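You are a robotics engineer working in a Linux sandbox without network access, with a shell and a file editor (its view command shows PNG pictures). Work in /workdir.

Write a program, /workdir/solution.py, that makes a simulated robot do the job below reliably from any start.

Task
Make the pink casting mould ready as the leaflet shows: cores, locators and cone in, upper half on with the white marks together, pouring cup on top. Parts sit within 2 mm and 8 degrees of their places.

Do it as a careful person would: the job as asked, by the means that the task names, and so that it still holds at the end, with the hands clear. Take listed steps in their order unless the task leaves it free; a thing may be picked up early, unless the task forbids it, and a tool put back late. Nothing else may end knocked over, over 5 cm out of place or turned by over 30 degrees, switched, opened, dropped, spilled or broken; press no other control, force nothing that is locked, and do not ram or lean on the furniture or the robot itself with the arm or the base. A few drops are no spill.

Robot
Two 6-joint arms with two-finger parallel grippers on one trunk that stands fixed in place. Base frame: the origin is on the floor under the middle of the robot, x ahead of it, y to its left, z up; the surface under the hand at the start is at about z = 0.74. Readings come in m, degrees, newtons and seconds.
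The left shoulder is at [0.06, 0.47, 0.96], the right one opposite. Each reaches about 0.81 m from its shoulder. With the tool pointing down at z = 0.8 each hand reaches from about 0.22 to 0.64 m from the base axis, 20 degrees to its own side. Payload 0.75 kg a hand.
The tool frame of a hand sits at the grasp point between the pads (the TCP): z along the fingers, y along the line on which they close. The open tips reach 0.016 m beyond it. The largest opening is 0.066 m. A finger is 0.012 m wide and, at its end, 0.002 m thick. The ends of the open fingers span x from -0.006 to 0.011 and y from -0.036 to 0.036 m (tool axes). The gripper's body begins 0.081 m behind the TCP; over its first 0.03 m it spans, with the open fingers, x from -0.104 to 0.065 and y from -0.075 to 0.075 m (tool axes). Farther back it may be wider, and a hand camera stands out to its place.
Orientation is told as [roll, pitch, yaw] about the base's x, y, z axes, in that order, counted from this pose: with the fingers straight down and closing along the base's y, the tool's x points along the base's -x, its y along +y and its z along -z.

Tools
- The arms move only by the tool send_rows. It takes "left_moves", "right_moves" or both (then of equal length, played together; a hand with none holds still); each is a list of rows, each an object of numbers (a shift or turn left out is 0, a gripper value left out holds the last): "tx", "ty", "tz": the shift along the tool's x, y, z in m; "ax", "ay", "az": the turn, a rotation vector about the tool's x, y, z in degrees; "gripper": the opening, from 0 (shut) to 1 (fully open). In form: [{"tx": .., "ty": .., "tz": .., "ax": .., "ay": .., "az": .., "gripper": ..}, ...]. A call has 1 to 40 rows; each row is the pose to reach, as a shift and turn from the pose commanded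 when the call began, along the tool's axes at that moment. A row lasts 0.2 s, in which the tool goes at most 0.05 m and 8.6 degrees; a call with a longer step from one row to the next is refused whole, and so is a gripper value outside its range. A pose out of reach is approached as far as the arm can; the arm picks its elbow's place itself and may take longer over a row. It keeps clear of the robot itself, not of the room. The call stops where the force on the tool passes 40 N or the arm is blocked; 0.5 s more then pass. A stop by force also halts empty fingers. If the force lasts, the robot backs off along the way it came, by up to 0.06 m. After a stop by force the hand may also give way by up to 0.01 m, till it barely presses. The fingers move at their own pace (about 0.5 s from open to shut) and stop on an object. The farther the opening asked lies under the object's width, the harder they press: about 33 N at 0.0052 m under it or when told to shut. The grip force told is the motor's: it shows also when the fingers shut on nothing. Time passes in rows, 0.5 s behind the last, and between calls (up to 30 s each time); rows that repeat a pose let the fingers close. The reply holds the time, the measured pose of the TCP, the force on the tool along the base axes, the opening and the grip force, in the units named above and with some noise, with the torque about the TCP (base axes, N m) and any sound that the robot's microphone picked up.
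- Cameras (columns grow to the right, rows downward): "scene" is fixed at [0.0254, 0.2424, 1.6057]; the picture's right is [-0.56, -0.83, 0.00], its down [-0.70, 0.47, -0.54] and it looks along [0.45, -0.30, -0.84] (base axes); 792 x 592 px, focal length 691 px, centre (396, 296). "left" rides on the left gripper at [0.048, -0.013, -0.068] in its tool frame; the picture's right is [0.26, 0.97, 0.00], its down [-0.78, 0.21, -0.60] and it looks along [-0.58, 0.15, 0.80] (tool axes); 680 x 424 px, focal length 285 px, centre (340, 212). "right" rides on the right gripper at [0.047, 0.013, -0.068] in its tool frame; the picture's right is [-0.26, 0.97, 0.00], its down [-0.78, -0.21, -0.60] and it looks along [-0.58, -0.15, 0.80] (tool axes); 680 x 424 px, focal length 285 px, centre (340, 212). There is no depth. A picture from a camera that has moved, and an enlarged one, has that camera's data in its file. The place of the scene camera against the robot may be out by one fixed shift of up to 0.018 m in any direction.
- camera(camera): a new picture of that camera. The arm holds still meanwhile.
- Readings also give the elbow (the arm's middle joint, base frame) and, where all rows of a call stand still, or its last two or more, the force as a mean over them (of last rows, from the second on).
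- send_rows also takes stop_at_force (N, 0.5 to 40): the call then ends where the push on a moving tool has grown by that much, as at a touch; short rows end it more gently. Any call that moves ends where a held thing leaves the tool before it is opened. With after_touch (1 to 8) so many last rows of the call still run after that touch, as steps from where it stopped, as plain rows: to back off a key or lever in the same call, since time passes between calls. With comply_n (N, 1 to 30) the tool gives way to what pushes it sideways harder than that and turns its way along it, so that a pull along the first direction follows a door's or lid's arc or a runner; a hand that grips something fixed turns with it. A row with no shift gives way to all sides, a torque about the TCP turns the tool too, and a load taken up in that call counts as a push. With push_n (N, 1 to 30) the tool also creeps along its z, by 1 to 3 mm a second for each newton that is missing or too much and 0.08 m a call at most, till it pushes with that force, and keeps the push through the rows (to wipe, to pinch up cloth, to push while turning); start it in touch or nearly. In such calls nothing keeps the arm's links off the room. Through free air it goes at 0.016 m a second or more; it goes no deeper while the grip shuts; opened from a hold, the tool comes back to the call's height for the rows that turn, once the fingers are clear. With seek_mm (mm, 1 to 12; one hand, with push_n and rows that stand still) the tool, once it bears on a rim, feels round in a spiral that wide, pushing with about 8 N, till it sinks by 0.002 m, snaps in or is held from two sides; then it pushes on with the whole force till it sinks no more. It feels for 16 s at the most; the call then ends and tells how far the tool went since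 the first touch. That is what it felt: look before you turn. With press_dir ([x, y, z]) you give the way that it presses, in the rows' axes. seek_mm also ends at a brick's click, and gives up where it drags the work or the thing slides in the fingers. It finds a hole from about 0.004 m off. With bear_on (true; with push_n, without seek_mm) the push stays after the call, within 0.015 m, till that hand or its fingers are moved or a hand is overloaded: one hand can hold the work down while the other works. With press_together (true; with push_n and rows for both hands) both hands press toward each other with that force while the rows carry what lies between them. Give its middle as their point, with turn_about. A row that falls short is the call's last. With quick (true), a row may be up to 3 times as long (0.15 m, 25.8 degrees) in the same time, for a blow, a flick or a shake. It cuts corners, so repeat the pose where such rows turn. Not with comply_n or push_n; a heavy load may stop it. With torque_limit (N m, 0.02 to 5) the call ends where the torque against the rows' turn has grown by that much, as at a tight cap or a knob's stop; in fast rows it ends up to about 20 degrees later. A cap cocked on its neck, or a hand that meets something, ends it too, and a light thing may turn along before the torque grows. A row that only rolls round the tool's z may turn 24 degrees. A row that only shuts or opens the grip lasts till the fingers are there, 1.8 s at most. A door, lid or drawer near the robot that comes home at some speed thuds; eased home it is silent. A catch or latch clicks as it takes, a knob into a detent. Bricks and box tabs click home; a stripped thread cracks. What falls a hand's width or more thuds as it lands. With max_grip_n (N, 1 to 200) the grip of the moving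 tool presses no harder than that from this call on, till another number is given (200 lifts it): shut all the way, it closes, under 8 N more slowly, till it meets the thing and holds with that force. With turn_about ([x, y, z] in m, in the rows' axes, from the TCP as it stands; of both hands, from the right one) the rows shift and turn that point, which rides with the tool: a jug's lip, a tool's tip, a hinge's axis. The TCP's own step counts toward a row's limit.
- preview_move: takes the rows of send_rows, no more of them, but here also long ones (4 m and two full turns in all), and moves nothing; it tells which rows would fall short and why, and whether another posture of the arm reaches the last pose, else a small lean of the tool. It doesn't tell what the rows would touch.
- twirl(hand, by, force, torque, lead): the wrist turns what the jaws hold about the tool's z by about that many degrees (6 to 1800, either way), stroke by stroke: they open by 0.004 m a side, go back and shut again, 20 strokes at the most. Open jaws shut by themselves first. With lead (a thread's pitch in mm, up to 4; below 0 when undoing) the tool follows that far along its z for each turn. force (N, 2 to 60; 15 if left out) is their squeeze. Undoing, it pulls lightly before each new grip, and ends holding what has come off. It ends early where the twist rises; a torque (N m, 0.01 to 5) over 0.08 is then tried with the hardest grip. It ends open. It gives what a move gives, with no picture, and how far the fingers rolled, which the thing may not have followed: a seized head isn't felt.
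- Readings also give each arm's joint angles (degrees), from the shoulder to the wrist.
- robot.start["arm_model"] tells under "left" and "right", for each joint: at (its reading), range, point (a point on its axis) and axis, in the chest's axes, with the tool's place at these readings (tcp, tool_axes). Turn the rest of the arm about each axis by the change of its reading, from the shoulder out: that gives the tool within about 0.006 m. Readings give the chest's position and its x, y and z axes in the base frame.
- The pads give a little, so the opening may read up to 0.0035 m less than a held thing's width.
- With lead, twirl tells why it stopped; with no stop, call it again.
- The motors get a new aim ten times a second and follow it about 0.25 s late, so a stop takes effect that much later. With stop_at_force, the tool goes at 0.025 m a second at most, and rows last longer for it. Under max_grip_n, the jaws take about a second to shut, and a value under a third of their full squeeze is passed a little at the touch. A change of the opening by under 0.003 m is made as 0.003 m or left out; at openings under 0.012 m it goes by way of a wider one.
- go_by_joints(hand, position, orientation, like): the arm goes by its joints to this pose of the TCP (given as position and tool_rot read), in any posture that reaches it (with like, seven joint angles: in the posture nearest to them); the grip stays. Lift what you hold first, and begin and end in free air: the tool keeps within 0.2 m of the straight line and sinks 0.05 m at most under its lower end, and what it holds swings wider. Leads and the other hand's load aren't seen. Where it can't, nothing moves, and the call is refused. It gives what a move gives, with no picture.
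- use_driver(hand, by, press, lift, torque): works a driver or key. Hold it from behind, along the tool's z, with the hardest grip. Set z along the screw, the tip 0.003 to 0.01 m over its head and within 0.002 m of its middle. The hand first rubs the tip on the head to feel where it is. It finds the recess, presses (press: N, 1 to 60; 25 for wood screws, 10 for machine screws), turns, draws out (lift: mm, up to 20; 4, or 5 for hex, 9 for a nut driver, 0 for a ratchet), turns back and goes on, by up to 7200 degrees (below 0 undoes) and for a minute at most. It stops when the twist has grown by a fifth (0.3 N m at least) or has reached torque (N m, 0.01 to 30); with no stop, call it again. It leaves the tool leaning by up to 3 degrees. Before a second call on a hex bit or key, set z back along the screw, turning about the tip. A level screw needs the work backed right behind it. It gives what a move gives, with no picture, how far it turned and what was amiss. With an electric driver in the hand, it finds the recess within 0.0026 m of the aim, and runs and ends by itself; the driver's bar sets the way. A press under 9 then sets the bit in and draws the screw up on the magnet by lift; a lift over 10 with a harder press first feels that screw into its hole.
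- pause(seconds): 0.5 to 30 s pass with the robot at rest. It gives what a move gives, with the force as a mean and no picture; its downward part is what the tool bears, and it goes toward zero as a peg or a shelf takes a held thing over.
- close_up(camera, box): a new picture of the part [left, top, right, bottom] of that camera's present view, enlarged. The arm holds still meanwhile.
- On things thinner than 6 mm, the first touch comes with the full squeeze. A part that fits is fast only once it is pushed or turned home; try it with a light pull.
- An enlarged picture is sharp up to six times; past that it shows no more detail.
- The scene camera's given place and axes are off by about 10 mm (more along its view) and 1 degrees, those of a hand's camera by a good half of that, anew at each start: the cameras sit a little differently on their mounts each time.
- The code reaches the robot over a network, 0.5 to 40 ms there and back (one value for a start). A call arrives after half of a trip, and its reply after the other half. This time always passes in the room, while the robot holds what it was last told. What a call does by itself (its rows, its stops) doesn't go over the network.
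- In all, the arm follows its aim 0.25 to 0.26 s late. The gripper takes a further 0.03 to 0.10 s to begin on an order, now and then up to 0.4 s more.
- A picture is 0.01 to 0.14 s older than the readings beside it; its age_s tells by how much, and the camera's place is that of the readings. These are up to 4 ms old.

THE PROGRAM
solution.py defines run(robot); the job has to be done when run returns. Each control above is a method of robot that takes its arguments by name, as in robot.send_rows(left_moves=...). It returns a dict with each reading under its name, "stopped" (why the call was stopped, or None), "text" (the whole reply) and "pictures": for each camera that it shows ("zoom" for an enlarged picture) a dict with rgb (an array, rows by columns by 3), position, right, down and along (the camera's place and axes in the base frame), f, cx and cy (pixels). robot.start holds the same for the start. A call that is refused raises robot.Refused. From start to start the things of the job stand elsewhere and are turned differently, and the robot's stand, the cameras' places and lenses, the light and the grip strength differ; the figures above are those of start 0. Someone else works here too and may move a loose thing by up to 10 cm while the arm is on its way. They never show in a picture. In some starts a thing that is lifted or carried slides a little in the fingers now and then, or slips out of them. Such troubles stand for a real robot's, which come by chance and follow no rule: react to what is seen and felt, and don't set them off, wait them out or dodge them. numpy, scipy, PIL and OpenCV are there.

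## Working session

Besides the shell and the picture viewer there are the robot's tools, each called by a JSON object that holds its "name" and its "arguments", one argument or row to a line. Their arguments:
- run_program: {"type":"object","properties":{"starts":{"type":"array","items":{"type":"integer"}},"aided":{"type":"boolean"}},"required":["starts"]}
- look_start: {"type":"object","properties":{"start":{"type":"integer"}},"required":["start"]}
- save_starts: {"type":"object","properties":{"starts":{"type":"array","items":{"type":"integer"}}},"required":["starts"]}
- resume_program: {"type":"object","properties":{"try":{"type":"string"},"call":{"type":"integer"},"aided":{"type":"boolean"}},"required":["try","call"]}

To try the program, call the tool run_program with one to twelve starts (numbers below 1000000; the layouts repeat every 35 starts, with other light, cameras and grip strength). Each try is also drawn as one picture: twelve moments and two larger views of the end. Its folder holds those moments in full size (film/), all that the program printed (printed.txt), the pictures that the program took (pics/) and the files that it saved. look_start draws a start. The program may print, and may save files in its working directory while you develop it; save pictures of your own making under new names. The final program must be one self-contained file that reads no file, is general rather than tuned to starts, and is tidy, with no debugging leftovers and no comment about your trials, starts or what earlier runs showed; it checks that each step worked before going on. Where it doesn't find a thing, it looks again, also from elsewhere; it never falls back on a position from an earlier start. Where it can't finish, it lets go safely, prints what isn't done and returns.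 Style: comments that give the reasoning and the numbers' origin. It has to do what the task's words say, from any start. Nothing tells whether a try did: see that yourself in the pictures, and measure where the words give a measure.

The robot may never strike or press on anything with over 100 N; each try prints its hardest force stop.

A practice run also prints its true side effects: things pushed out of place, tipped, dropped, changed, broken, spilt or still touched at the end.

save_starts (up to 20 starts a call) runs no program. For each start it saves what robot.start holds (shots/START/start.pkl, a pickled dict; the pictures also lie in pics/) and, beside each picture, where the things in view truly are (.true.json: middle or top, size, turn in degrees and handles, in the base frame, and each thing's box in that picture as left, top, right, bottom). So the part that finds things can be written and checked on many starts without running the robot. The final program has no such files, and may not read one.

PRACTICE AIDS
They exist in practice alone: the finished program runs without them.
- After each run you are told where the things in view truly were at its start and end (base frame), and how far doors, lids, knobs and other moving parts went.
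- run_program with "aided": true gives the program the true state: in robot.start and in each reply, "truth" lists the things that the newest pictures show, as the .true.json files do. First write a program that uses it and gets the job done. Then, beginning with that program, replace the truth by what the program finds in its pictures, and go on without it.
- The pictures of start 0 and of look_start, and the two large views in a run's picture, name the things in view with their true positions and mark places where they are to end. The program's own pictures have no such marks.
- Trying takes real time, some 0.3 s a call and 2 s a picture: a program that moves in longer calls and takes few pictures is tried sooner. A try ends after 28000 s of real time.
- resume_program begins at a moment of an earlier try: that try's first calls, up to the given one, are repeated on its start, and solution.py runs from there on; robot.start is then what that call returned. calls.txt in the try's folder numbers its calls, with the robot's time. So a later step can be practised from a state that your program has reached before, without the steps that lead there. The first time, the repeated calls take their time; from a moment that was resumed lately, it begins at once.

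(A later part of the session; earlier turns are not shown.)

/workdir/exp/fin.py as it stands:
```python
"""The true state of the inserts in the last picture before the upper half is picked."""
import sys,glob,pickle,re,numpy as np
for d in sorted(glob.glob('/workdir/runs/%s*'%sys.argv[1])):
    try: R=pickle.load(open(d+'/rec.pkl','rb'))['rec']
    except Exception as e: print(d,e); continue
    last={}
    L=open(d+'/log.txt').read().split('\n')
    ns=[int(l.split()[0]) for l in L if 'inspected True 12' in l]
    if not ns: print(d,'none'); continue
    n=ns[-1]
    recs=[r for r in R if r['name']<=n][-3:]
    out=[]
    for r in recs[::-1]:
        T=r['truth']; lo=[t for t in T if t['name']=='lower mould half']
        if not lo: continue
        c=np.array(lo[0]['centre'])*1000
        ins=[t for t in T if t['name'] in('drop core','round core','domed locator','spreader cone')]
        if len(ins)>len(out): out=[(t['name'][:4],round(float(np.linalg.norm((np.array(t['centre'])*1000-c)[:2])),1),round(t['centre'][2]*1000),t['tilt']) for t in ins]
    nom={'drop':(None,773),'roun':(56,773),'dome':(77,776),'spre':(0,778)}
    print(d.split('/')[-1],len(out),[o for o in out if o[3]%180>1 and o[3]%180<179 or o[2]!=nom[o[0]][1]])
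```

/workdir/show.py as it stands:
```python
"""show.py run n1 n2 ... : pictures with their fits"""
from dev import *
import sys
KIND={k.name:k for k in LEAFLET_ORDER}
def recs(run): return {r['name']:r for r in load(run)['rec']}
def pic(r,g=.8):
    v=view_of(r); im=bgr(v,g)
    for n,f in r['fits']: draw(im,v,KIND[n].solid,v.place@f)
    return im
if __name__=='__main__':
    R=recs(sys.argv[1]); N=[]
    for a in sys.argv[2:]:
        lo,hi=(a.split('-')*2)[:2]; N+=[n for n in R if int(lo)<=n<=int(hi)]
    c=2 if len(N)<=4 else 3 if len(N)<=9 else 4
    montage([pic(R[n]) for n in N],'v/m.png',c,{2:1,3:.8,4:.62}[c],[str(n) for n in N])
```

{"name": "run_program", "arguments": {
  "starts": [123,124,125,126,127,128,129,130,131,132,133,148],
  "aided": true
}}

```text
start 123: the program ran to its end; ended at 757 s after 515 calls; force stops 0; side effects: none; picture: runs/034_start123/film.png
truly, at the start (base frame, m): lower mould half middle [0.395, -0.056, 0.762], turned -1.0 degrees; drop core middle [0.332, 0.062, 0.763], turned -80.0 degrees; drop core middle [0.368, 0.109, 0.763], turned -60.0 degrees; drop core middle [0.47, 0.125, 0.763], turned 119.0 degrees; drop core middle [0.276, -0.085, 0.751], turned -123.0 degrees; round core middle [0.33, 0.109, 0.763], turned -90.0 degrees; round core middle [0.383, 0.243, 0.763], turned -92.0 degrees; round core middle [0.417, 0.208, 0.763], turned -164.0 degrees; round core middle [0.434, 0.062, 0.763], turned -90.0 degrees; domed locator middle [0.529, 0.142, 0.762], turned -46.0 degrees; domed locator middle [0.382, 0.062, 0.762], turned -90.0 degrees; domed locator middle [0.55, -0.004, 0.75], turned 13.0 degrees; spreader cone middle [0.527, -0.135, 0.764], turned -28.0 degrees; upper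 mould half middle [0.425, -0.286, 0.773], turned -179.0 degrees; pouring cup middle [0.52, 0.202, 0.775], turned 90.0 degrees; mould board middle [0.41, -0.073, 0.753], turned -90.0 degrees
truly, at the end (base frame, m): lower mould half middle [0.395, -0.056, 0.762], turned -1.0 degrees; spreader cone middle [0.396, -0.056, 0.778], turned 0.0 degrees; upper mould half middle [0.395, -0.057, 0.793], turned -1.0 degrees; pouring cup middle [0.395, -0.057, 0.823], turned 66.0 degrees; folded work t-shirt middle [0.422, 0.441, 0.769], turned -89.0 degrees; folded work t-shirt middle [0.428, 0.433, 0.749], turned -91.0 degrees; polishing cloth middle [0.458, -0.547, 0.756], its own corners [[0.374, -0.513, 0.741], [0.354, -0.595, 0.742], [0.524, -0.545, 0.741], [0.495, -0.422, 0.741]], 32% lying open
515 END 1457s cpu 35s pics 163 c1 d1 d1 d1 d1 r1 r2 r1.01 r1 l1 l2.12 l1 u1.01 p1

start 124: the program ran to its end; ended at 1074 s after 685 calls; force stops 0; side effects: none; picture: runs/034_start124/film.png
truly, at the start (base frame, m): lower mould half middle [0.46, -0.073, 0.762], turned -90.0 degrees; drop core middle [0.382, 0.062, 0.763], turned -80.0 degrees; drop core middle [0.607, -0.099, 0.749], turned 110.0 degrees; drop core middle [0.606, 0.235, 0.749], turned 77.0 degrees; drop core middle [0.606, -0.04, 0.749], turned -89.0 degrees; round core middle [0.367, 0.093, 0.763], turned -138.0 degrees; round core middle [0.394, 0.211, 0.763], turned -9.0 degrees; round core middle [0.576, 0.144, 0.763], turned 105.0 degrees; round core middle [0.484, 0.062, 0.763], turned -90.0 degrees; domed locator middle [0.504, 0.146, 0.762], turned 34.0 degrees; domed locator middle [0.432, 0.062, 0.762], turned -90.0 degrees; domed locator middle [0.322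, 0.008, 0.75], turned 22.0 degrees; spreader cone middle [0.575, 0.078, 0.764], turned 128.0 degrees; upper mould half middle [0.514, -0.287, 0.773], turned -100.0 degrees; pouring cup middle [0.53, 0.207, 0.775], turned -90.0 degrees; mould board middle [0.46, -0.073, 0.753], turned -90.0 degrees
truly, at the end (base frame, m): lower mould half middle [0.461, -0.074, 0.762], turned -90.0 degrees; spreader cone middle [0.46, -0.074, 0.778], turned 110.0 degrees; upper mould half middle [0.46, -0.073, 0.793], turned -90.0 degrees; pouring cup middle [0.46, -0.073, 0.823], turned -23.0 degrees; folded work t-shirt middle [0.472, 0.441, 0.769], turned -89.0 degrees; folded work t-shirt middle [0.478, 0.433, 0.749], turned -91.0 degrees; polishing cloth middle [0.508, -0.547, 0.756], its own corners [[0.424, -0.513, 0.741], [0.404, -0.595, 0.742], [0.574, -0.545, 0.741], [0.545, -0.422, 0.741]], 32% lying open
178   seated cone False 0.23 0.94 0.4 7.1 TRUE [-1.8  1.6  3. ] t19
178 LOSE cone [462. -70. 778.] lean 0
337 ASIDE drop core
344 LOSE drop core [ 411. -210.  761.] lean 90
368   confirm drop core 0.26 False [-4.  -1.  -0.8 -0.  -0.   0.6] TRUE [1.  1.8 0.6] t90
The drop core is not where it was seen; looking for it.
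368 LOSE drop core [ 380. -271.  758.] lean 90
685 END 2023s cpu 78s pics 195 c3.01 c1 d1 d1 d1.01 d1 r1 r1 r1 r1 l1.01 l1.11 l1.01 u1 p1

start 125: the program ran to its end; ended at 929 s after 627 calls; force stops 0; side effects: none; picture: runs/034_start125/film.png
truly, at the start (base frame, m): lower mould half middle [0.46, -0.023, 0.762], turned -90.0 degrees; drop core middle [0.382, 0.112, 0.763], turned -80.0 degrees; drop core middle [0.35, -0.046, 0.763], turned -2.0 degrees; drop core middle [0.53, 0.187, 0.763], turned 80.0 degrees; drop core middle [0.535, 0.103, 0.763], turned -161.0 degrees; round core middle [0.324, 0.058, 0.751], turned -58.0 degrees; round core middle [0.479, 0.205, 0.763], turned -120.0 degrees; round core middle [0.557, 0.278, 0.763], turned -23.0 degrees; round core middle [0.484, 0.112, 0.763], turned -90.0 degrees; domed locator middle [0.317, 0.208, 0.747], turned -80.0 degrees; domed locator middle [0.432, 0.112, 0.762], turned -90.0 degrees; domed locator middle [0.574, 0.006, 0.762], turned -40.0 degrees; spreader cone middle [0.616, 0.137, 0.75], turned 114.0 degrees; upper mould half middle [0.486, -0.271, 0.773], turned 89.0 degrees; pouring cup middle [0.628, 0.224, 0.759], turned 90.0 degrees; mould board middle [0.46, -0.023, 0.753], turned -90.0 degrees
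truly, at the end (base frame, m): lower mould half middle [0.459, -0.025, 0.762], turned -91.0 degrees; upper mould half middle [0.46, -0.024, 0.793], turned -91.0 degrees; pouring cup middle [0.46, -0.025, 0.823], turned 42.0 degrees; folded work t-shirt middle [0.472, 0.491, 0.769], turned -89.0 degrees; folded work t-shirt middle [0.478, 0.483, 0.749], turned -91.0 degrees; polishing cloth middle [0.508, -0.497, 0.756], its own corners [[0.424, -0.463, 0.741], [0.404, -0.545, 0.742], [0.574, -0.495, 0.741], [0.545, -0.372, 0.741]], 32% lying open
226   confirm drop core 0.01 False [ 0.7  2.1  0.1 -0.   0.  -0.1] TRUE [46.  29.7 -0.1] t0
The drop core is not where it was seen; looking for it.
226 LOSE drop core [377. 114. 763.] lean 0
506 ASIDE locator
512 LOSE locator [ 370. -211.  762.] lean 0
527   learn right [-0.9 -1.3 -0.2 -0.2 -0.2 -1.4] False
627 END 1738s cpu 42s pics 192 c1 d1 d1 d1.11 d1 r1 r1 r1 r1 l1 l1 l1.11 l1 u1 p1

start 126: the program ran to its end; ended at 1823 s after 979 calls; force stops 0; side effects: none; picture: runs/034_start126/film.png
truly, at the start (base frame, m): lower mould half middle [0.41, -0.073, 0.762], turned -90.0 degrees; drop core middle [0.332, 0.062, 0.763], turned -80.0 degrees; drop core middle [0.519, -0.139, 0.763], turned -9.0 degrees; drop core middle [0.47, 0.116, 0.763], turned 108.0 degrees; drop core middle [0.365, 0.1, 0.763], turned 19.0 degrees; round core middle [0.27, 0.023, 0.751], turned -92.0 degrees; round core middle [0.331, 0.147, 0.763], turned -25.0 degrees; round core middle [0.298, 0.139, 0.763], turned -49.0 degrees; round core middle [0.434, 0.062, 0.763], turned -90.0 degrees; domed locator middle [0.362, 0.236, 0.762], turned 109.0 degrees; domed locator middle [0.389, 0.045, 0.762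], turned 11.0 degrees; domed locator middle [0.239, 0.09, 0.747], turned 91.0 degrees; spreader cone middle [0.549, 0.094, 0.752], turned 81.0 degrees; upper mould half middle [0.41, -0.298, 0.773], turned -55.0 degrees; pouring cup middle [0.445, 0.17, 0.775], turned 8.0 degrees; mould board middle [0.41, -0.073, 0.753], turned -90.0 degrees
truly, at the end (base frame, m): lower mould half middle [0.411, -0.075, 0.762], turned -91.0 degrees; drop core middle [0.376, -0.04, 0.773], turned -136.0 degrees; drop core middle [0.446, -0.111, 0.773], turned 47.0 degrees; drop core middle [0.446, -0.04, 0.773], turned 136.0 degrees; drop core middle [0.376, -0.11, 0.773], turned -44.0 degrees; round core middle [0.355, -0.074, 0.773], turned -117.0 degrees; round core middle [0.41, -0.131, 0.773], turned -23.0 degrees; round core middle [0.467, -0.076, 0.773], turned -55.0 degrees; round core middle [0.411, -0.019, 0.773], turned -66.0 degrees; domed locator middle [0.359, 0.247, 0.762], turned 112.0 degrees; domed locator middle [0.483, -0.102, 0.776], turned 9.0 degrees; domed locator middle [0.438, -0.003, 0.776], turned 58.0 degrees; spreader cone middle [0.411, -0.075, 0.778], turned -7.0 degrees; upper mould half middle [0.41, -0.298, 0.773], turned -55.0 degrees; pouring cup middle [0.369, 0.226, 0.775], turned 2.0 degrees; folded work t-shirt middle [0.422, 0.441, 0.769], turned -89.0 degrees
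155 missing {'locator': 1, 'pouring cup': 1}
182 CANNOT PUT
182 CANNOT PUT
184 ASIDE cone
190 LOSE cone [380. 159. 764.] lean 0
568 missing {'locator': 1}
634 missing {'locator': 1}
Giving up: no locator can be found.
Not done: 1 x locator
Not done: 1 x upper half
Not done: 1 x pouring cup
979 END 2817s cpu 153s pics 331 c1.11 c1.01 d1 d1.01 d1 d1 r1 r1 r1 r1 l1 l1

start 127: the program ran to its end; ended at 970 s after 611 calls; force stops 0; side effects: none; picture: runs/034_start127/film.png
truly, at the start (base frame, m): lower mould half middle [0.46, -0.073, 0.762], turned -90.0 degrees; drop core middle [0.382, 0.062, 0.763], turned -80.0 degrees; drop core middle [0.576, -0.084, 0.763], turned 108.0 degrees; drop core middle [0.351, 0.123, 0.763], turned 96.0 degrees; drop core middle [0.591, -0.046, 0.751], turned 138.0 degrees; round core middle [0.347, 0.067, 0.763], turned -103.0 degrees; round core middle [0.572, 0.159, 0.763], turned -162.0 degrees; round core middle [0.561, 0.126, 0.763], turned 22.0 degrees; round core middle [0.492, 0.054, 0.763], turned -69.0 degrees; domed locator middle [0.448, 0.231, 0.762], turned -87.0 degrees; domed locator middle [0.426, 0.054, 0.762], turned 121.0 degrees; domed locator middle [0.347, 0.012, 0.762], turned 86.0 degrees; spreader cone middle [0.305, -0.035, 0.75], turned 110.0 degrees; upper mould half middle [0.422, -0.307, 0.773], turned 10.0 degrees; pouring cup middle [0.496, 0.162, 0.775], turned 99.0 degrees; mould board middle [0.46, -0.073, 0.753], turned -90.0 degrees
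truly, at the end (base frame, m): lower mould half middle [0.462, -0.07, 0.762], turned -91.0 degrees; spreader cone middle [0.462, -0.07, 0.778], turned -109.0 degrees; upper mould half middle [0.463, -0.07, 0.793], turned -91.0 degrees; pouring cup middle [0.462, -0.069, 0.823], turned 58.0 degrees; folded work t-shirt middle [0.472, 0.441, 0.769], turned -89.0 degrees; folded work t-shirt middle [0.478, 0.433, 0.749], turned -91.0 degrees; polishing cloth middle [0.508, -0.547, 0.756], its own corners [[0.424, -0.513, 0.741], [0.404, -0.595, 0.742], [0.574, -0.545, 0.741], [0.545, -0.422, 0.741]], 32% lying open
611 END 1911s cpu 37s pics 174 c1 d1 d1.01 d1 d1.01 r1.11 r1 r1 r1 l1 l1.11 l1 l1 u1 p1

start 128: the program ran to its end; ended at 1073 s after 661 calls; force stops 0; side effects: none; picture: runs/034_start128/film.png
truly, at the start (base frame, m): lower mould half middle [0.418, -0.063, 0.762], turned -177.0 degrees; drop core middle [0.337, 0.06, 0.763], turned -80.0 degrees; drop core middle [0.297, -0.056, 0.763], turned -72.0 degrees; drop core middle [0.394, 0.218, 0.763], turned 96.0 degrees; drop core middle [0.41, 0.108, 0.763], turned 141.0 degrees; round core middle [0.477, 0.077, 0.763], turned 125.0 degrees; round core middle [0.556, 0.233, 0.747], turned 90.0 degrees; round core middle [0.432, 0.225, 0.763], turned -102.0 degrees; round core middle [0.439, 0.06, 0.763], turned -90.0 degrees; domed locator middle [0.496, 0.144, 0.762], turned -95.0 degrees; domed locator middle [0.412, 0.075, 0.762], turned 97.0 degrees; domed locator middle [0.297, 0.109, 0.762], turned -103.0 degrees; spreader cone middle [0.531, 0.081, 0.764], turned 118.0 degrees; upper mould half middle [0.418, -0.3, 0.773], turned -55.0 degrees; pouring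 cup middle [0.484, 0.206, 0.775], turned -90.0 degrees; mould board middle [0.416, -0.075, 0.753], turned -90.0 degrees
truly, at the end (base frame, m): lower mould half middle [0.418, -0.063, 0.762], turned -177.0 degrees; spreader cone middle [0.418, -0.063, 0.778], turned 107.0 degrees; upper mould half middle [0.418, -0.063, 0.793], turned -177.0 degrees; pouring cup middle [0.418, -0.063, 0.823], turned -102.0 degrees; folded work t-shirt middle [0.422, 0.441, 0.769], turned -89.0 degrees; folded work t-shirt middle [0.428, 0.433, 0.749], turned -91.0 degrees; polishing cloth middle [0.458, -0.547, 0.756], its own corners [[0.374, -0.513, 0.741], [0.354, -0.595, 0.742], [0.524, -0.545, 0.741], [0.495, -0.422, 0.741]], 32% lying open
135 missing {'drop core': 1}
276 STOPPED send_rows stopped in row 5 (left hand): the held thing left the tool; the commande
277 restate left [-0.1 -1.1 -1.2  0.1  0.9  0. ]
278 NO GRIP gap 0.0
The drop core has slipped out of the fingers; looking for it.
278 LOSE drop core [391.  10. 762.] lean 24
293   confirm drop core 0.35 False [ 3.9 -2.5 -0.   0.   0.  -5.1] TRUE [-10.7  25.2 -36.6] t9
The drop core is not where it was seen; looking for it.
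293 LOSE drop core [387.  18. 798.] lean 88
The drop core is not where it was seen; looking for it.
661 END 1884s cpu 66s pics 203 c1 d1 d1 d1 d1 r1 r1 r1 r1 l1 l1 l3.12 u1 p1

start 129: the program ran to its end; ended at 935 s after 595 calls; force stops 0; side effects: none; picture: runs/034_start129/film.png
truly, at the start (base frame, m): lower mould half middle [0.46, -0.073, 0.762], turned -90.0 degrees; drop core middle [0.382, 0.062, 0.763], turned -80.0 degrees; drop core middle [0.454, 0.1, 0.763], turned -112.0 degrees; drop core middle [0.357, 0.123, 0.763], turned -180.0 degrees; drop core middle [0.342, 0.064, 0.763], turned 56.0 degrees; round core middle [0.346, -0.178, 0.763], turned 58.0 degrees; round core middle [0.597, 0.2, 0.747], turned 91.0 degrees; round core middle [0.464, 0.193, 0.763], turned -33.0 degrees; round core middle [0.484, 0.062, 0.763], turned -90.0 degrees; domed locator middle [0.415, 0.165, 0.762], turned 106.0 degrees; domed locator middle [0.443, 0.044, 0.762], turned 15.0 degrees; domed locator middle [0.332, -0.038, 0.75], turned -69.0 degrees; spreader cone middle [0.593, 0.029, 0.757], turned -71.0 degrees; upper mould half middle [0.521, -0.297, 0.773], turned -10.0 degrees; pouring cup middle [0.572, 0.135, 0.775], turned 133.0 degrees; mould board middle [0.46, -0.073, 0.753], turned -90.0 degrees
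truly, at the end (base frame, m): lower mould half middle [0.458, -0.073, 0.762], turned -88.0 degrees; spreader cone middle [0.458, -0.073, 0.778], turned -75.0 degrees; upper mould half middle [0.458, -0.073, 0.793], turned -89.0 degrees; pouring cup middle [0.459, -0.073, 0.823], turned 113.0 degrees; folded work t-shirt middle [0.472, 0.441, 0.769], turned -89.0 degrees; folded work t-shirt middle [0.478, 0.433, 0.749], turned -91.0 degrees; polishing cloth middle [0.508, -0.547, 0.756], its own corners [[0.424, -0.513, 0.741], [0.404, -0.595, 0.742], [0.574, -0.545, 0.741], [0.545, -0.422, 0.741]], 32% lying open
595 END 1748s cpu 38s pics 167 c2.22 d1 d1 d1.01 d1 r1 r1 r1 r1 l1.11 l1.11 l1.01 u1 p1

start 130: the program ran to its end; ended at 1329 s after 828 calls; force stops 0; side effects: none; picture: runs/034_start130/film.png
truly, at the start (base frame, m): lower mould half middle [0.41, -0.073, 0.762], turned -90.0 degrees; drop core middle [0.332, 0.062, 0.763], turned -80.0 degrees; drop core middle [0.497, 0.104, 0.763], turned 93.0 degrees; drop core middle [0.42, 0.212, 0.763], turned 52.0 degrees; drop core middle [0.278, -0.083, 0.751], turned -163.0 degrees; round core middle [0.297, -0.034, 0.763], turned 42.0 degrees; round core middle [0.427, 0.174, 0.763], turned -103.0 degrees; round core middle [0.501, 0.157, 0.763], turned -44.0 degrees; round core middle [0.434, 0.062, 0.763], turned -90.0 degrees; domed locator middle [0.352, 0.168, 0.762], turned 112.0 degrees; domed locator middle [0.382, 0.062, 0.762], turned -90.0 degrees; domed locator middle [0.538, 0.088, 0.75], turned -58.0 degrees; spreader cone middle [0.276, 0.049, 0.757], turned -132.0 degrees; upper mould half middle [0.445, -0.285, 0.773], turned 10.0 degrees; pouring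 cup middle [0.48, 0.207, 0.775], turned -90.0 degrees; folded work t-shirt middle [0.422, 0.441, 0.769], turned -89.0 degrees
truly, at the end (base frame, m): lower mould half middle [0.411, -0.075, 0.762], turned -90.0 degrees; spreader cone middle [0.411, -0.075, 0.778], turned -37.0 degrees; upper mould half middle [0.412, -0.074, 0.793], turned -90.0 degrees; pouring cup middle [0.412, -0.074, 0.823], turned -76.0 degrees; folded work t-shirt middle [0.422, 0.441, 0.769], turned -89.0 degrees; polishing cloth middle [0.458, -0.547, 0.756], its own corners [[0.374, -0.513, 0.741], [0.354, -0.595, 0.742], [0.524, -0.545, 0.741], [0.495, -0.422, 0.741]], 32% lying open
194 STOPPED send_rows stopped in row 7 (right hand): the held thing left the tool; the command
195 restate right [-0.1 -1.7 -0.5 -0.   0.1  0. ]
196 NO GRIP gap 0.0
The drop core has slipped out of the fingers; looking for it.
196 LOSE drop core [343. -45. 762.] lean 1
243   confirm drop core 0.01 False [-2.8 -0.7 -0.4  0.   0.  -1.3] TRUE [-80.5   2.2   0.4] t0
The drop core is not where it was seen; looking for it.
243 LOSE drop core [500. 104. 763.] lean 0
316 CANNOT PUT
The drop core has slipped out of the fingers; looking for it.
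The drop core has slipped out of the fingers; looking for it.
The round core is not where it was seen; looking for it.
828 END 2487s cpu 108s pics 224 c2.01 d1 d1.11 d1.01 d1 d1 r1 r1 r2.02 r1.01 l1 l1.11 l3 u1 p1

start 131: the program ran to its end; ended at 1193 s after 715 calls; force stops 0; side effects: none; picture: runs/034_start131/film.png
truly, at the start (base frame, m): lower mould half middle [0.41, -0.073, 0.762], turned -90.0 degrees; drop core middle [0.339, 0.073, 0.763], turned 122.0 degrees; drop core middle [0.497, 0.065, 0.763], turned -73.0 degrees; drop core middle [0.302, 0.223, 0.763], turned 26.0 degrees; drop core middle [0.543, 0.038, 0.746], turned -91.0 degrees; round core middle [0.279, -0.049, 0.751], turned -114.0 degrees; round core middle [0.401, 0.23, 0.763], turned 23.0 degrees; round core middle [0.42, 0.176, 0.763], turned 103.0 degrees; round core middle [0.426, 0.052, 0.763], turned -162.0 degrees; domed locator middle [0.295, 0.152, 0.762], turned -105.0 degrees; domed locator middle [0.382, 0.062, 0.762], turned -90.0 degrees; domed locator middle [0.556, -0.144, 0.747], turned -90.0 degrees; spreader cone middle [0.566, -0.06, 0.75], turned -14.0 degrees; upper mould half middle [0.41, -0.298, 0.773], turned -55.0 degrees; pouring cup middle [0.48, 0.207, 0.775], turned -90.0 degrees; folded work t-shirt middle [0.422, 0.441, 0.769], turned -89.0 degrees
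truly, at the end (base frame, m): lower mould half middle [0.411, -0.076, 0.762], turned -91.0 degrees; upper mould half middle [0.411, -0.076, 0.793], turned -91.0 degrees; pouring cup middle [0.411, -0.076, 0.823], turned 157.0 degrees; folded work t-shirt middle [0.422, 0.441, 0.769], turned -89.0 degrees; folded work t-shirt middle [0.428, 0.433, 0.749], turned -91.0 degrees; polishing cloth middle [0.458, -0.547, 0.756], its own corners [[0.374, -0.513, 0.741], [0.354, -0.595, 0.742], [0.524, -0.545, 0.741], [0.495, -0.422, 0.741]], 32% lying open
298 NO GRIP gap 0.0
The fingers have missed the drop core; looking for it.
301 LOSE drop core [539.  37. 746.] lean 90
314 ASIDE drop core
320 LOSE drop core [350. 169. 759.] lean 90
588 STOPPED send_rows stopped in row 5 (right hand): the held thing left the tool; the command
589 restate right [ 0.  -1.9 -0.3  0.   0.1  0.1]
590 NO GRIP gap 0.0
The locator has slipped out of the fingers; looking for it.
715 END 2357s cpu 68s pics 187 c1.11 d1.11 d1.11 d1 d1.11 r1 r1 r1 r1.01 l1.11 l1.11 l0 l1.11

start 132: the program ran to its end; ended at 820 s after 569 calls; force stops 0; side effects: none; picture: runs/034_start132/film.png
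truly, at the start (base frame, m): lower mould half middle [0.41, -0.023, 0.762], turned -90.0 degrees; drop core middle [0.332, 0.112, 0.763], turned -80.0 degrees; drop core middle [0.295, -0.096, 0.763], turned 104.0 degrees; drop core middle [0.44, 0.257, 0.763], turned 99.0 degrees; drop core middle [0.547, -0.004, 0.751], turned 30.0 degrees; round core middle [0.33, 0.159, 0.763], turned -90.0 degrees; round core middle [0.266, 0.193, 0.747], turned -90.0 degrees; round core middle [0.401, 0.225, 0.763], turned 104.0 degrees; round core middle [0.434, 0.112, 0.763], turned -90.0 degrees; domed locator middle [0.459, 0.217, 0.762], turned -20.0 degrees; domed locator middle [0.382, 0.112, 0.762], turned -90.0 degrees; domed locator middle [0.545, 0.161, 0.75], turned -177.0 degrees; spreader cone middle [0.545, 0.107, 0.757], turned -98.0 degrees; upper mould half middle [0.445, -0.251, 0.773], turned 106.0 degrees; pouring cup middle [0.523, 0.231, 0.775], turned 153.0 degrees; mould board middle [0.41, -0.023, 0.753], turned -90.0 degrees
truly, at the end (base frame, m): lower mould half middle [0.41, -0.022, 0.762], turned -90.0 degrees; spreader cone middle [0.41, -0.021, 0.778], turned -68.0 degrees; upper mould half middle [0.41, -0.021, 0.793], turned -90.0 degrees; pouring cup middle [0.41, -0.021, 0.823], turned 174.0 degrees; folded work t-shirt middle [0.422, 0.491, 0.769], turned -89.0 degrees; folded work t-shirt middle [0.428, 0.483, 0.749], turned -91.0 degrees; polishing cloth middle [0.458, -0.497, 0.756], its own corners [[0.374, -0.463, 0.741], [0.354, -0.545, 0.742], [0.524, -0.495, 0.741], [0.495, -0.372, 0.741]], 32% lying open
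137   confirm cone 0.09 False [ 2.1 -0.5 -1.   0.  -2.2 -0.3] TRUE [ 29.3 -47.8  -2.9] t0
The cone is not where it was seen; looking for it.
137 LOSE cone [539. 110. 756.] lean 34
569 END 1510s cpu 37s pics 173 c1 d1 d1.01 d2.02 d1 r1.01 r1 r1 r1 l1 l1 l1.11 u3.03 p1

start 133: the program ran to its end; ended at 902 s after 571 calls; force stops 0; side effects: none; picture: runs/034_start133/film.png
truly, at the start (base frame, m): lower mould half middle [0.458, -0.075, 0.762], turned -90.0 degrees; drop core middle [0.393, 0.048, 0.763], turned 8.0 degrees; drop core middle [0.345, -0.013, 0.763], turned -85.0 degrees; drop core middle [0.35, 0.142, 0.763], turned -71.0 degrees; drop core middle [0.362, 0.109, 0.763], turned 78.0 degrees; round core middle [0.571, -0.067, 0.763], turned -28.0 degrees; round core middle [0.325, 0.19, 0.747], turned -90.0 degrees; round core middle [0.517, 0.147, 0.763], turned -143.0 degrees; round core middle [0.482, 0.06, 0.763], turned -90.0 degrees; domed locator middle [0.398, 0.13, 0.762], turned -104.0 degrees; domed locator middle [0.444, 0.069, 0.762], turned -117.0 degrees; domed locator middle [0.292, -0.116, 0.747], turned -50.0 degrees; spreader cone middle [0.527, 0.053, 0.764], turned -80.0 degrees; upper mould half middle [0.511, -0.301, 0.773], turned 84.0 degrees; pouring cup middle [0.527, 0.205, 0.775], turned -90.0 degrees; mould board middle [0.458, -0.075, 0.753], turned -90.0 degrees
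truly, at the end (base frame, m): lower mould half middle [0.459, -0.076, 0.762], turned -91.0 degrees; upper mould half middle [0.459, -0.076, 0.793], turned -91.0 degrees; pouring cup middle [0.459, -0.076, 0.823], turned -137.0 degrees; folded work t-shirt middle [0.472, 0.441, 0.769], turned -89.0 degrees; folded work t-shirt middle [0.478, 0.433, 0.749], turned -91.0 degrees; polishing cloth middle [0.508, -0.547, 0.756], its own corners [[0.424, -0.513, 0.741], [0.404, -0.595, 0.742], [0.574, -0.545, 0.741], [0.545, -0.422, 0.741]], 32% lying open
571 END 1632s cpu 34s pics 160 c1.11 d1 d1 d1 d1 r1 r1 r1 r1 l1 l1 l1.11 u1 p1

start 148: the program ran to its end; ended at 740 s after 498 calls; force stops 0; side effects: none; picture: runs/034_start148/film.png
truly, at the start (base frame, m): lower mould half middle [0.41, -0.073, 0.762], turned -90.0 degrees; drop core middle [0.332, 0.062, 0.763], turned -80.0 degrees; drop core middle [0.526, 0.041, 0.763], turned -56.0 degrees; drop core middle [0.352, 0.165, 0.763], turned 18.0 degrees; drop core middle [0.307, 0.11, 0.763], turned -46.0 degrees; round core middle [0.295, -0.019, 0.763], turned 66.0 degrees; round core middle [0.451, 0.152, 0.763], turned 162.0 degrees; round core middle [0.35, 0.234, 0.763], turned 5.0 degrees; round core middle [0.423, 0.055, 0.763], turned -55.0 degrees; domed locator middle [0.516, 0.176, 0.762], turned -152.0 degrees; domed locator middle [0.372, 0.056, 0.762], turned 56.0 degrees; domed locator middle [0.529, -0.067, 0.762], turned 27.0 degrees; spreader cone middle [0.43, 0.1, 0.764], turned 158.0 degrees; upper mould half middle [0.41, -0.298, 0.773], turned -55.0 degrees; pouring cup middle [0.448, 0.208, 0.775], turned -65.0 degrees; folded work t-shirt middle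 [0.422, 0.441, 0.769], turned -89.0 degrees
truly, at the end (base frame, m): lower mould half middle [0.409, -0.073, 0.762], turned -90.0 degrees; spreader cone middle [0.409, -0.073, 0.778], turned 127.0 degrees; upper mould half middle [0.408, -0.072, 0.793], turned -90.0 degrees; pouring cup middle [0.408, -0.072, 0.823], turned -150.0 degrees; folded work t-shirt middle [0.422, 0.441, 0.769], turned -89.0 degrees; folded work t-shirt middle [0.428, 0.433, 0.749], turned -91.0 degrees; polishing cloth middle [0.458, -0.547, 0.756], its own corners [[0.374, -0.513, 0.741], [0.354, -0.595, 0.742], [0.524, -0.545, 0.741], [0.495, -0.422, 0.741]], 32% lying open
498 END 1419s cpu 33s pics 158 c1.11 d1 d1 d1 d1 r1 r1 r1.01 r1 l1 l1 l1 u1 p1
```

```bash
cd /workdir; ./py exp/fin.py 034 2>&1 | tail -12 | cut -c1-200; grep -E "examine|recognise|missing|survey" runs/034_start126/log.txt | cut -c1-110 | awk '$1<160 || $1>540' | head -120
```

```text
034_start123 12 []
034_start124 12 []
034_start125 12 []
/workdir/runs/034_start126 none
034_start127 12 []
034_start128 12 []
034_start129 12 []
034_start130 12 []
034_start131 12 []
034_start132 12 []
034_start133 12 []
034_start148 12 []
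  36 survey 12 ()
  70 examine [ 522. -144.  762.]
  75   recognise drop core [ 521. -146.  763.] lean 1 0.49 TRUE [0.8 1.2 0.3] t0
  75 examine [394.  40. 762.]
  81   recognise locator [393.  40. 763.] lean 0 0.82 TRUE [-1.5 -0.1 -0.6] t0
  81 examine [370.  94. 762.]
  86   recognise drop core [371.  93. 764.] lean 1 0.71 TRUE [-3.2  1.4 -0.6] t0
  86 examine [338.  56. 762.]
  91   recognise drop core [335.  58. 763.] lean 1 0.77 TRUE [-0.1 -1.2  0.1] t0
  91 examine [274.  18. 762.]
  95   recognise round core [274.  19. 750.] lean 0 0.82 TRUE [-1.4 -1.8  0.8] t0
  95 examine [438. 150. 762.]
  97 examine [454. 156. 762.]
  99 examine [460. 172. 762.]
 101 examine [464. 142. 762.]
 103 examine [476. 110. 762.]
 108   recognise drop core [477. 110. 764.] lean 0 0.68 TRUE [-4.5  0.2 -1.2] t0
 108 examine [478. 152. 762.]
 110 examine [446. 182. 762.]
 112 examine [486. 192. 762.]
 119 examine [436. 168. 762.]
 121 examine [334. 138. 762.]
 125   recognise round core [336. 143. 763.] lean 0 0.83 TRUE [-2.7 -1.   0.1] t0
 125 examine [300. 130. 762.]
 129   recognise round core [303. 135. 762.] lean 0 0.74 TRUE [-2.7 -1.8  0.5] t0
 129 examine [248.  92. 762.]
 134   recognise locator [244.  87. 747.] lean 89 0.75 TRUE [-2.8 -2.1  0.2] t90
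 134 examine [368. 230. 762.]
 139   recognise locator [371. 224. 748.] lean 14 0.25 TRUE [-6.1  6.7 13.8] t0
 139 examine [448. 136. 762.]
 141 examine [548.  88. 762.]
 145   recognise cone [554.  86. 754.] lean 0 0.73 TRUE [-2.5  2.1 -1.8] t0
 145 examine [440.  50. 762.]
 150   recognise round core [438.  56. 764.] lean 0 0.79 TRUE [-1.6  0.5 -0.6] t0
 150 examine [708. 110. 762.]
 150 examine [730. 140. 762.]
 150 examine [ 412. -136.  762.]
 154 examine [724. 104. 762.]
 155 examine [740. 112. 762.]
 155 missing {'locator': 1, 'pouring cup': 1}
 547 examine [382. 214. 762.]
 553   recognise pouring cup [375. 221. 775.] lean 2 0.50 TRUE [-3.6 -0.1  0.5] t0
 553 examine [740. 110. 762.]
 553 examine [484. 192. 762.]
 560   recognise locator [478. 190. 774.] lean 4 0.31 TRUE [-116.3   51.8  -11.9] t0
 560 examine [708. 110. 762.]
 560 examine [ 500. -428.  762.]
 566   recognise drop core [ 501. -470.  780.] lean 96 0.03 TRUE [-52.1 353.8  -6.7] t0
 566 examine [754. 120. 762.]
 568 examine [724. 104. 762.]
 568 missing {'locator': 1}
 568 survey 12 (0.25,)
 597 examine [486. 192. 762.]
 606 examine [364. 244. 762.]
 608 examine [708. 110. 762.]
 608 examine [ 208. -430.  762.]
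 610 examine [ 208. -454.  762.]
 610 examine [ 208. -472.  762.]
 610 examine [ 208. -490.  762.]
 610 examine [ 208. -412.  762.]
 610 examine [636. 114. 762.]
 616   recognise pouring cup [631.  83. 744.] lean 95 0.16 TRUE [-259.   137.3   31.3] t0
 616 examine [ 508. -412.  762.]
 623   recognise drop core [ 514. -447.  744.] lean 96 0.05 TRUE [-65.9 330.9  29.2] t0
 623 examine [672. 230. 762.]
 629   recognise pouring cup [694. 252. 767.] lean 93 0.07 TRUE [-322.9  -31.2    8.3] t0
 629 examine [652. 120. 762.]
 634   recognise pouring cup [658. 103. 756.] lean 74 0.13 TRUE [-286.8  117.6   19.3] t0
 634 missing {'locator': 1}
 634 survey 12 (0.18,)
 661 examine [482. 192. 762.]
 670 examine [746. 106. 762.]
 670 examine [728. 108. 762.]
 670 examine [710. 110. 762.]
 670 examine [736.  92. 762.]
 670 examine [626. 112. 762.]
 675   recognise pouring cup [631.  89. 748.] lean 92 0.17 TRUE [-259.5  132.    27. ] t0
 675 examine [664. 302. 762.]
 681   recognise pouring cup [653. 305. 771.] lean 39 0.07 TRUE [-281.   -84.6    3.9] t0
 681 examine [664. 340. 762.]
 681 examine [664. 320. 762.]
 686   recognise pouring cup [620. 304. 809.] lean 32 0.04 TRUE [-248.5  -83.   -34. ] t0
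 686 examine [718.  94. 762.]
 686 examine [692. 114. 762.]
 690   recognise pouring cup [679. 120. 769.] lean 86 0.14 TRUE [-307.4  101.     5.9] t0
 690 examine [644. 112. 762.]
 695   recognise pouring cup [608.  95. 804.] lean 99 0.17 TRUE [-236.7  125.5  -29.1] t0
 695 examine [ 608. -298.  762.]
 702   recognise pouring cup [ 629. -274.  778.] lean 70 0.17 TRUE [-257.2  494.4   -2.9] t0
 702 examine [370. 246. 762.]
 710 examine [ 386. -498.  762.]
 716   recognise drop core [ 381. -522.  748.] lean 84 0.03 TRUE [ -2.  406.9  25.1] t0
 716 examine [664. 252. 762.]
 723   recognise pouring cup [672. 262. 764.] lean 33 0.06 TRUE [-300.9  -41.1   11.4] t0
 723 examine [ 546. -444.  762.]
 729   recognise drop core [ 528. -479.  771.] lean 93 0.02 TRUE [-79.4 362.5   1.7] t0
 729 examine [ 628. -304.  762.]
 734   recognise pouring cup [ 634. -285.  759.] lean 96 0.14 TRUE [-262.1  505.6   16.2] t0
 734 examine [664. 270. 762.]
 740   recognise pouring cup [614. 295. 801.] lean 27 0.04 TRUE [-242.   -74.   -25.9] t0
 740 examine [674. 114. 762.]
 744   recognise pouring cup [628. 135. 789.] lean 69 0.14 TRUE [-256.6   85.3  -14.4] t0
 744 examine [ 532. -430.  762.]
 751   recognise drop core [ 520. -458.  751.] lean 95 0.03 TRUE [-71.9 341.6  21.8] t0
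 751 examine [ 518. -420.  762.]
 753 missing {'locator': 1}
 753 survey 12 (0.12,)
 784 examine [660. 256. 762.]
 790   recognise pouring cup [600. 245. 791.] lean 50 0.09 TRUE [-228.2  -24.1  -15.8] t0
 790 examine [668. 238. 762.]
 795   recognise pouring cup [686. 250. 771.] lean 100 0.12 TRUE [-314.2  -29.6    3.6] t0
 795 examine [658. 274. 762.]
 800   recognise pouring cup [671. 274. 767.] lean 32 0.06 TRUE [-300.   -53.8    8.4] t0
 800 examine [656. 292. 762.]
 805   recognise pouring cup [651. 287. 770.] lean 39 0.08 TRUE [-279.2  -66.1    4.6] t0
 805 examine [ 498. -430.  762.]
 811   recognise drop core [ 504. -467.  775.] lean 87 0.04 TRUE [-55.3 350.3  -1.9] t0
 811 examine [658. 310. 762.]
 817   recognise pouring cup [611. 316. 801.] lean 65 0.05 TRUE [-239.4  -95.2  -26.2] t0
 817 examine [ 204. -404.  762.]
```

```bash
cd /workdir && sed -n 1,/^def\ travel/p src/e_space.py
```

```text
# ---------------------------------------------------------------------------
# The bench, mapped from above in cells of 2 mm
# ---------------------------------------------------------------------------

MAP_CORNER = np.array([0.0, -800.0])
MAP_POINTS = np.dstack([*np.meshgrid(np.arange(0, 1000, 2.0), np.arange(-800, 800, 2.0)),
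                        np.zeros((800, 500))])
BOARD_CORNERS = np.array([[-120, -335, 0], [120, -335, 0], [120, 335, 0], [-120, 335, 0.0]])
# The wooden ring for the cup, in the board's frame.
CUP_RING = np.array([70, 280, 14]) + 21 * level(np.arange(0, 360, 20.0))
CLOTH_TOP, LEAFLET_TOP = 800.0, 1000.0


def cells_of(points):
    return ((np.asarray(points)[..., :2] - MAP_CORNER) / 2).round().astype(np.int32)


def cells_near(point, radius):
    return length((MAP_POINTS - point)[..., :2]) < radius


def mapped(view, image, height):
    """The picture laid out on the map at this height; zero beyond 50 degrees from plumb."""
    pixels = view.pixels(MAP_POINTS + [0, 0, height]).astype(np.float32)
    laid = cv2.remap(image, pixels, None, cv2.INTER_NEAREST)
    laid[~cells_near(view.eye, 1.2 * (view.eye[Z] - height))] = 0
    return laid


def small(mask, area):
    """The patches of a map's mask that are under so many square millimetres."""
    _, numbers, stats, _ = cv2.connectedComponentsWithStats(mask.astype(np.uint8))
    return mask & (4 * stats[:, cv2.CC_STAT_AREA] < area)[numbers]


class HeightMap:
    """How high things stand."""

    def __init__(self, heights):
        self.heights = np.array(heights, np.float32)

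    def add(self, corners, margin=0.0):
        """Raise the ground under the hull of these points to the highest of them."""
        mask = np.zeros(self.heights.shape, np.uint8)
        hull = cv2.convexHull(cells_of(corners))
        cv2.fillConvexPoly(mask, hull, 1)
        if margin >= 2:
            cv2.polylines(mask, [hull], True, 1, int(margin))
        np.maximum(self.heights, np.float32(corners[:, Z].max()), out=self.heights, where=mask > 0)

    def at(self, points):
        cells = cells_of(points).clip(0, [499, 799])
        return self.heights[cells[..., 1], cells[..., 0]]

    def clearance(self, hands, points):
        """For each pose of the hand, how far its lowest point stays above what is under it."""
        placed = carry(hands, points)
        return (placed[..., Z] - self.at(placed)).min(-1)


def find_board(views):
    """The frame of the board, which lies square on the bench, from the edges that lie in wood."""
    edges, counts = np.zeros((2, 800, 500), np.float32)
    for view in views:
        wood = shrunk(mapped(view, colours(view), BOARD_TOP) == WOOD, 2.5)
        shades = np.log(mapped(view, blurred(view.rgb, 0.8), BOARD_TOP).astype(np.float32) + 20)
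        along_y, along_x = ((slope**2).sum(-1) for slope in np.gradient(shades, axis=(0, 1)))
        edges += wood * (along_x - along_y) / (blurred(along_x + along_y, 2.5) + 0.03**2)
        counts += wood
    template = np.zeros((336, 121), np.float32)
    template[:, [0, -1]], template[[0, -1]] = 1, -1
    scores = cv2.matchTemplate(edges / (counts + 1), template, cv2.TM_CCORR)
    column, row = cv2.minMaxLoc(scores)[3]
    return shift_to(MAP_POINTS[row, column] - BOARD_CORNERS[0] + [0, 0, BOARD_TOP])


class Bench:
    """What the wide pictures have shown: bare wood, things in the way, and likely parts."""

    def __init__(self):
        self.board = None
        self.wood, self.bare = np.zeros((2, 800, 500), bool)
        self.cloth_votes, self.part_votes = np.zeros((2, 800, 500), np.float32)
        self.upper_half_at = None
        # Till it is mapped, all is taken to be as high as the cup, with the leaflet at the back.
        self.fixed = self.with_robot(np.where(MAP_POINTS[..., X] > 690, LEAFLET_TOP, CLOTH_TOP))

    @staticmethod
    def with_robot(heights):
        """The plate that carries the arms ends at x = 185 and z = 815; the arms shun it too."""
        return np.where(MAP_POINTS[..., X] < 200, np.maximum(heights, 830), heights)

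    def take_in(self, views, halves):
        """Update the map from views with the known parts masked, and the known halves' frames."""
        odd, pink, seen = np.zeros((3, 800, 500), np.float32)
        mark = np.vstack([WHITE_MARK + [0, 0, MOULD_THICKNESS], WHITE_MARK + [12, 0, 0]])
        for view in views:
            labels = colours(view)
            on_table = mapped(view, labels, 746)
            self.wood |= on_table == WOOD
            self.cloth_votes += 2.0 * np.isin(on_table, (BRASS, OTHER)) - (on_table != UNSEEN)
            # For a part that lies on it, a half with its white mark is just more ground.
            for half in halves:
                on_half = view.cover(carry(half, DISC.corners), 1) > 0
                on_mark = view.cover(carry(half, mark), 2 * view.scale(origin(half))) > 0
                labels[on_half & (labels == PINK) | on_mark & (labels != UNSEEN)] = WOOD
            laid = mapped(view, labels, 762)
            # Paper and cloth are pale and large; a cone's top is 700 mm2 and the cup 3000 at most.
            pale = small(np.isin(laid, (WHITE, PINK, BRASS)), 1500) & (laid != PINK)
            patches = small(opened(pale | np.isin(laid, (DARK, GREY, OTHER)), 1.25), 5000)
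            shown = shrunk(laid != UNSEEN, 3.5)
            odd += patches & shown
            pink += (laid == PINK) & shown
            seen += shown
        self.note_halves(halves, pink / (seen + 0.5))
        self.bare = self.wood & ~small(self.wood, 50000)
        if self.board is None:
            self.board = find_board(views)
        self.fixed = self.with_robot(self.standing())
        amid_wood = ((blurred(self.bare.astype(np.float32), 15) - 0.35) / 0.35).clip(0, 1)
        # Marks on the robot or the leaflet are no parts, and nothing is fetched from 800 mm away.
        in_reach = np.min([length(MAP_POINTS + [0, 0, MOULD_TOP] - shoulder)
                           for shoulder in SHOULDERS.values()], 0) < 800
        possible = amid_wood * (in_reach & (self.fixed <= CLOTH_TOP))
        self.part_votes = blurred(odd, 1.5) / (blurred(seen, 1.5) + 1) * possible

    def note_halves(self, halves, pink):
        """Find the upper half roughly. What is under the halves counts as wood."""
        disc = cv2.resize(DISC_PICTURE, (101, 101), interpolation=cv2.INTER_AREA)
        _, share, _, (column, row) = cv2.minMaxLoc(cv2.filter2D(pink, -1, disc / disc.sum()))
        self.upper_half_at = MAP_POINTS[row, column] + [0, 0, MOULD_TOP] if share > 0.35 else None
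        for middle in (*map(origin, halves), self.upper_half_at):
            if middle is not None:
                self.wood |= cells_near(middle, MOULD_RADIUS + 6)

    def standing(self):
        """Heights of the board and of all that is wider than the cup and never showed wood."""
        x, y, _ = np.moveaxis(MAP_POINTS - origin(self.board), -1, 0)
        things = grown(shrunk(~self.bare, 18), 20) & ~self.bare & (x > x[self.bare].min() + 15)
        # The rim of a cloth may lack votes, but nothing tall is that thin.
        no_cloth = things & (blurred(self.cloth_votes, 8) <= 0) & (x > 125)
        tall = grown(shrunk(no_cloth, 9), 14) & things
        # Behind the board stands the leaflet, which leans back by 30 degrees; then comes a bin.
        foot = cv2.erode(np.where(tall, x, 999).min(1, keepdims=True), np.ones((25, 1)))
        leaflet = (TABLE_TOP + 4 + 1.8 * (x - foot)).clip(max=LEAFLET_TOP)
        slope = np.where(y < 260, leaflet, LEAFLET_TOP)
        ground = HeightMap(np.select([tall, things], [slope, CLOTH_TOP], TABLE_TOP))
        ground.add(carry(self.board, BOARD_CORNERS), 2)
        ground.add(carry(self.board, CUP_RING), 3)
        return ground.heights

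    def likely_parts(self, least):
        """Points with at least these votes for a part, the best first."""
        votes, points = self.part_votes.copy(), []
        while votes.max() > least and len(points) < 30:
            points.append(MAP_POINTS[np.unravel_index(votes.argmax(), votes.shape)] + [0, 0, 762])
            votes[cells_near(points[-1], 17)] = 0
        return points

    def in_ring(self, point):
        return length((point - carry(self.board, CUP_RING).mean(0))[:2]) < 15

    def dismiss(self, point, radius):
        self.part_votes[cells_near(point, radius)] = 0

    def free_spots(self, ground, kind):
        """Points to set a part down on: flat, bare as far as the fingers reach, and well apart."""
        spots = []
        for height in (BOARD_TOP, TABLE_TOP):
            room = shrunk(self.bare & (ground.heights == height), max(34, kind.radius + 4) / 2)
            for point in MAP_POINTS[::5, ::5][room[::5, ::5]] + [0, 0, height]:
                near = abs(point[Y]) < 330 + kind.radius and point[X] < 600
                if near and all(length(point - spot) > 65 for spot in spots):
                    spots.append(point)
        return np.array(spots).reshape(-1, 3)


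# ---------------------------------------------------------------------------
# Keeping the hand clear
# ---------------------------------------------------------------------------


def hand_points(gap):
    """Points on the fingers, the camera and the gripper's body, in the hand's frame."""
    points = []
    for side in (-1, 1):
        for back in (1e-3, 5, 10, 16, 24, 34, 46, 60, 78):
            ring = finger(side, gap, back)[0]
            points += [ring, (ring + np.roll(ring, 1, 0)) / 2]
    # The robot's description gives the body's extent; the camera is a 36 mm cube at its place.
    points.append(np.stack(grid(np.linspace(-45, 62, 6), np.linspace(-75, 75, 9), [-97]), -1))
    points.append(np.stack(grid([30, 45, 60], np.linspace(-32, 32, 5), [-78]), -1))
    points.append(np.stack(grid([-107, -85, -65], [-30, -10, 10, 30], [-110, -135]), -1))
    points.append(np.stack(grid([62], [-30, 0, 30], [-127, -160]), -1))
    return np.concatenate(points)


def strain(angles, slack=0.0):
    """A cost that grows as a posture nears a joint's limit; infinite within `slack` of it."""
    room = np.minimum(angles - LOWEST_ANGLES, HIGHEST_ANGLES - angles)
    cost = (((15 - room).clip(0) / 15)**2).sum(-1)
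    return np.where((room > slack).all(-1), cost, np.inf)


def travel(arm, hand, ground, gap=None, held=None):
```

```bash
cd /workdir && ./py show.py 034_start126 135-139 548-553 602-606 703-710
```

```text
(no output)
```

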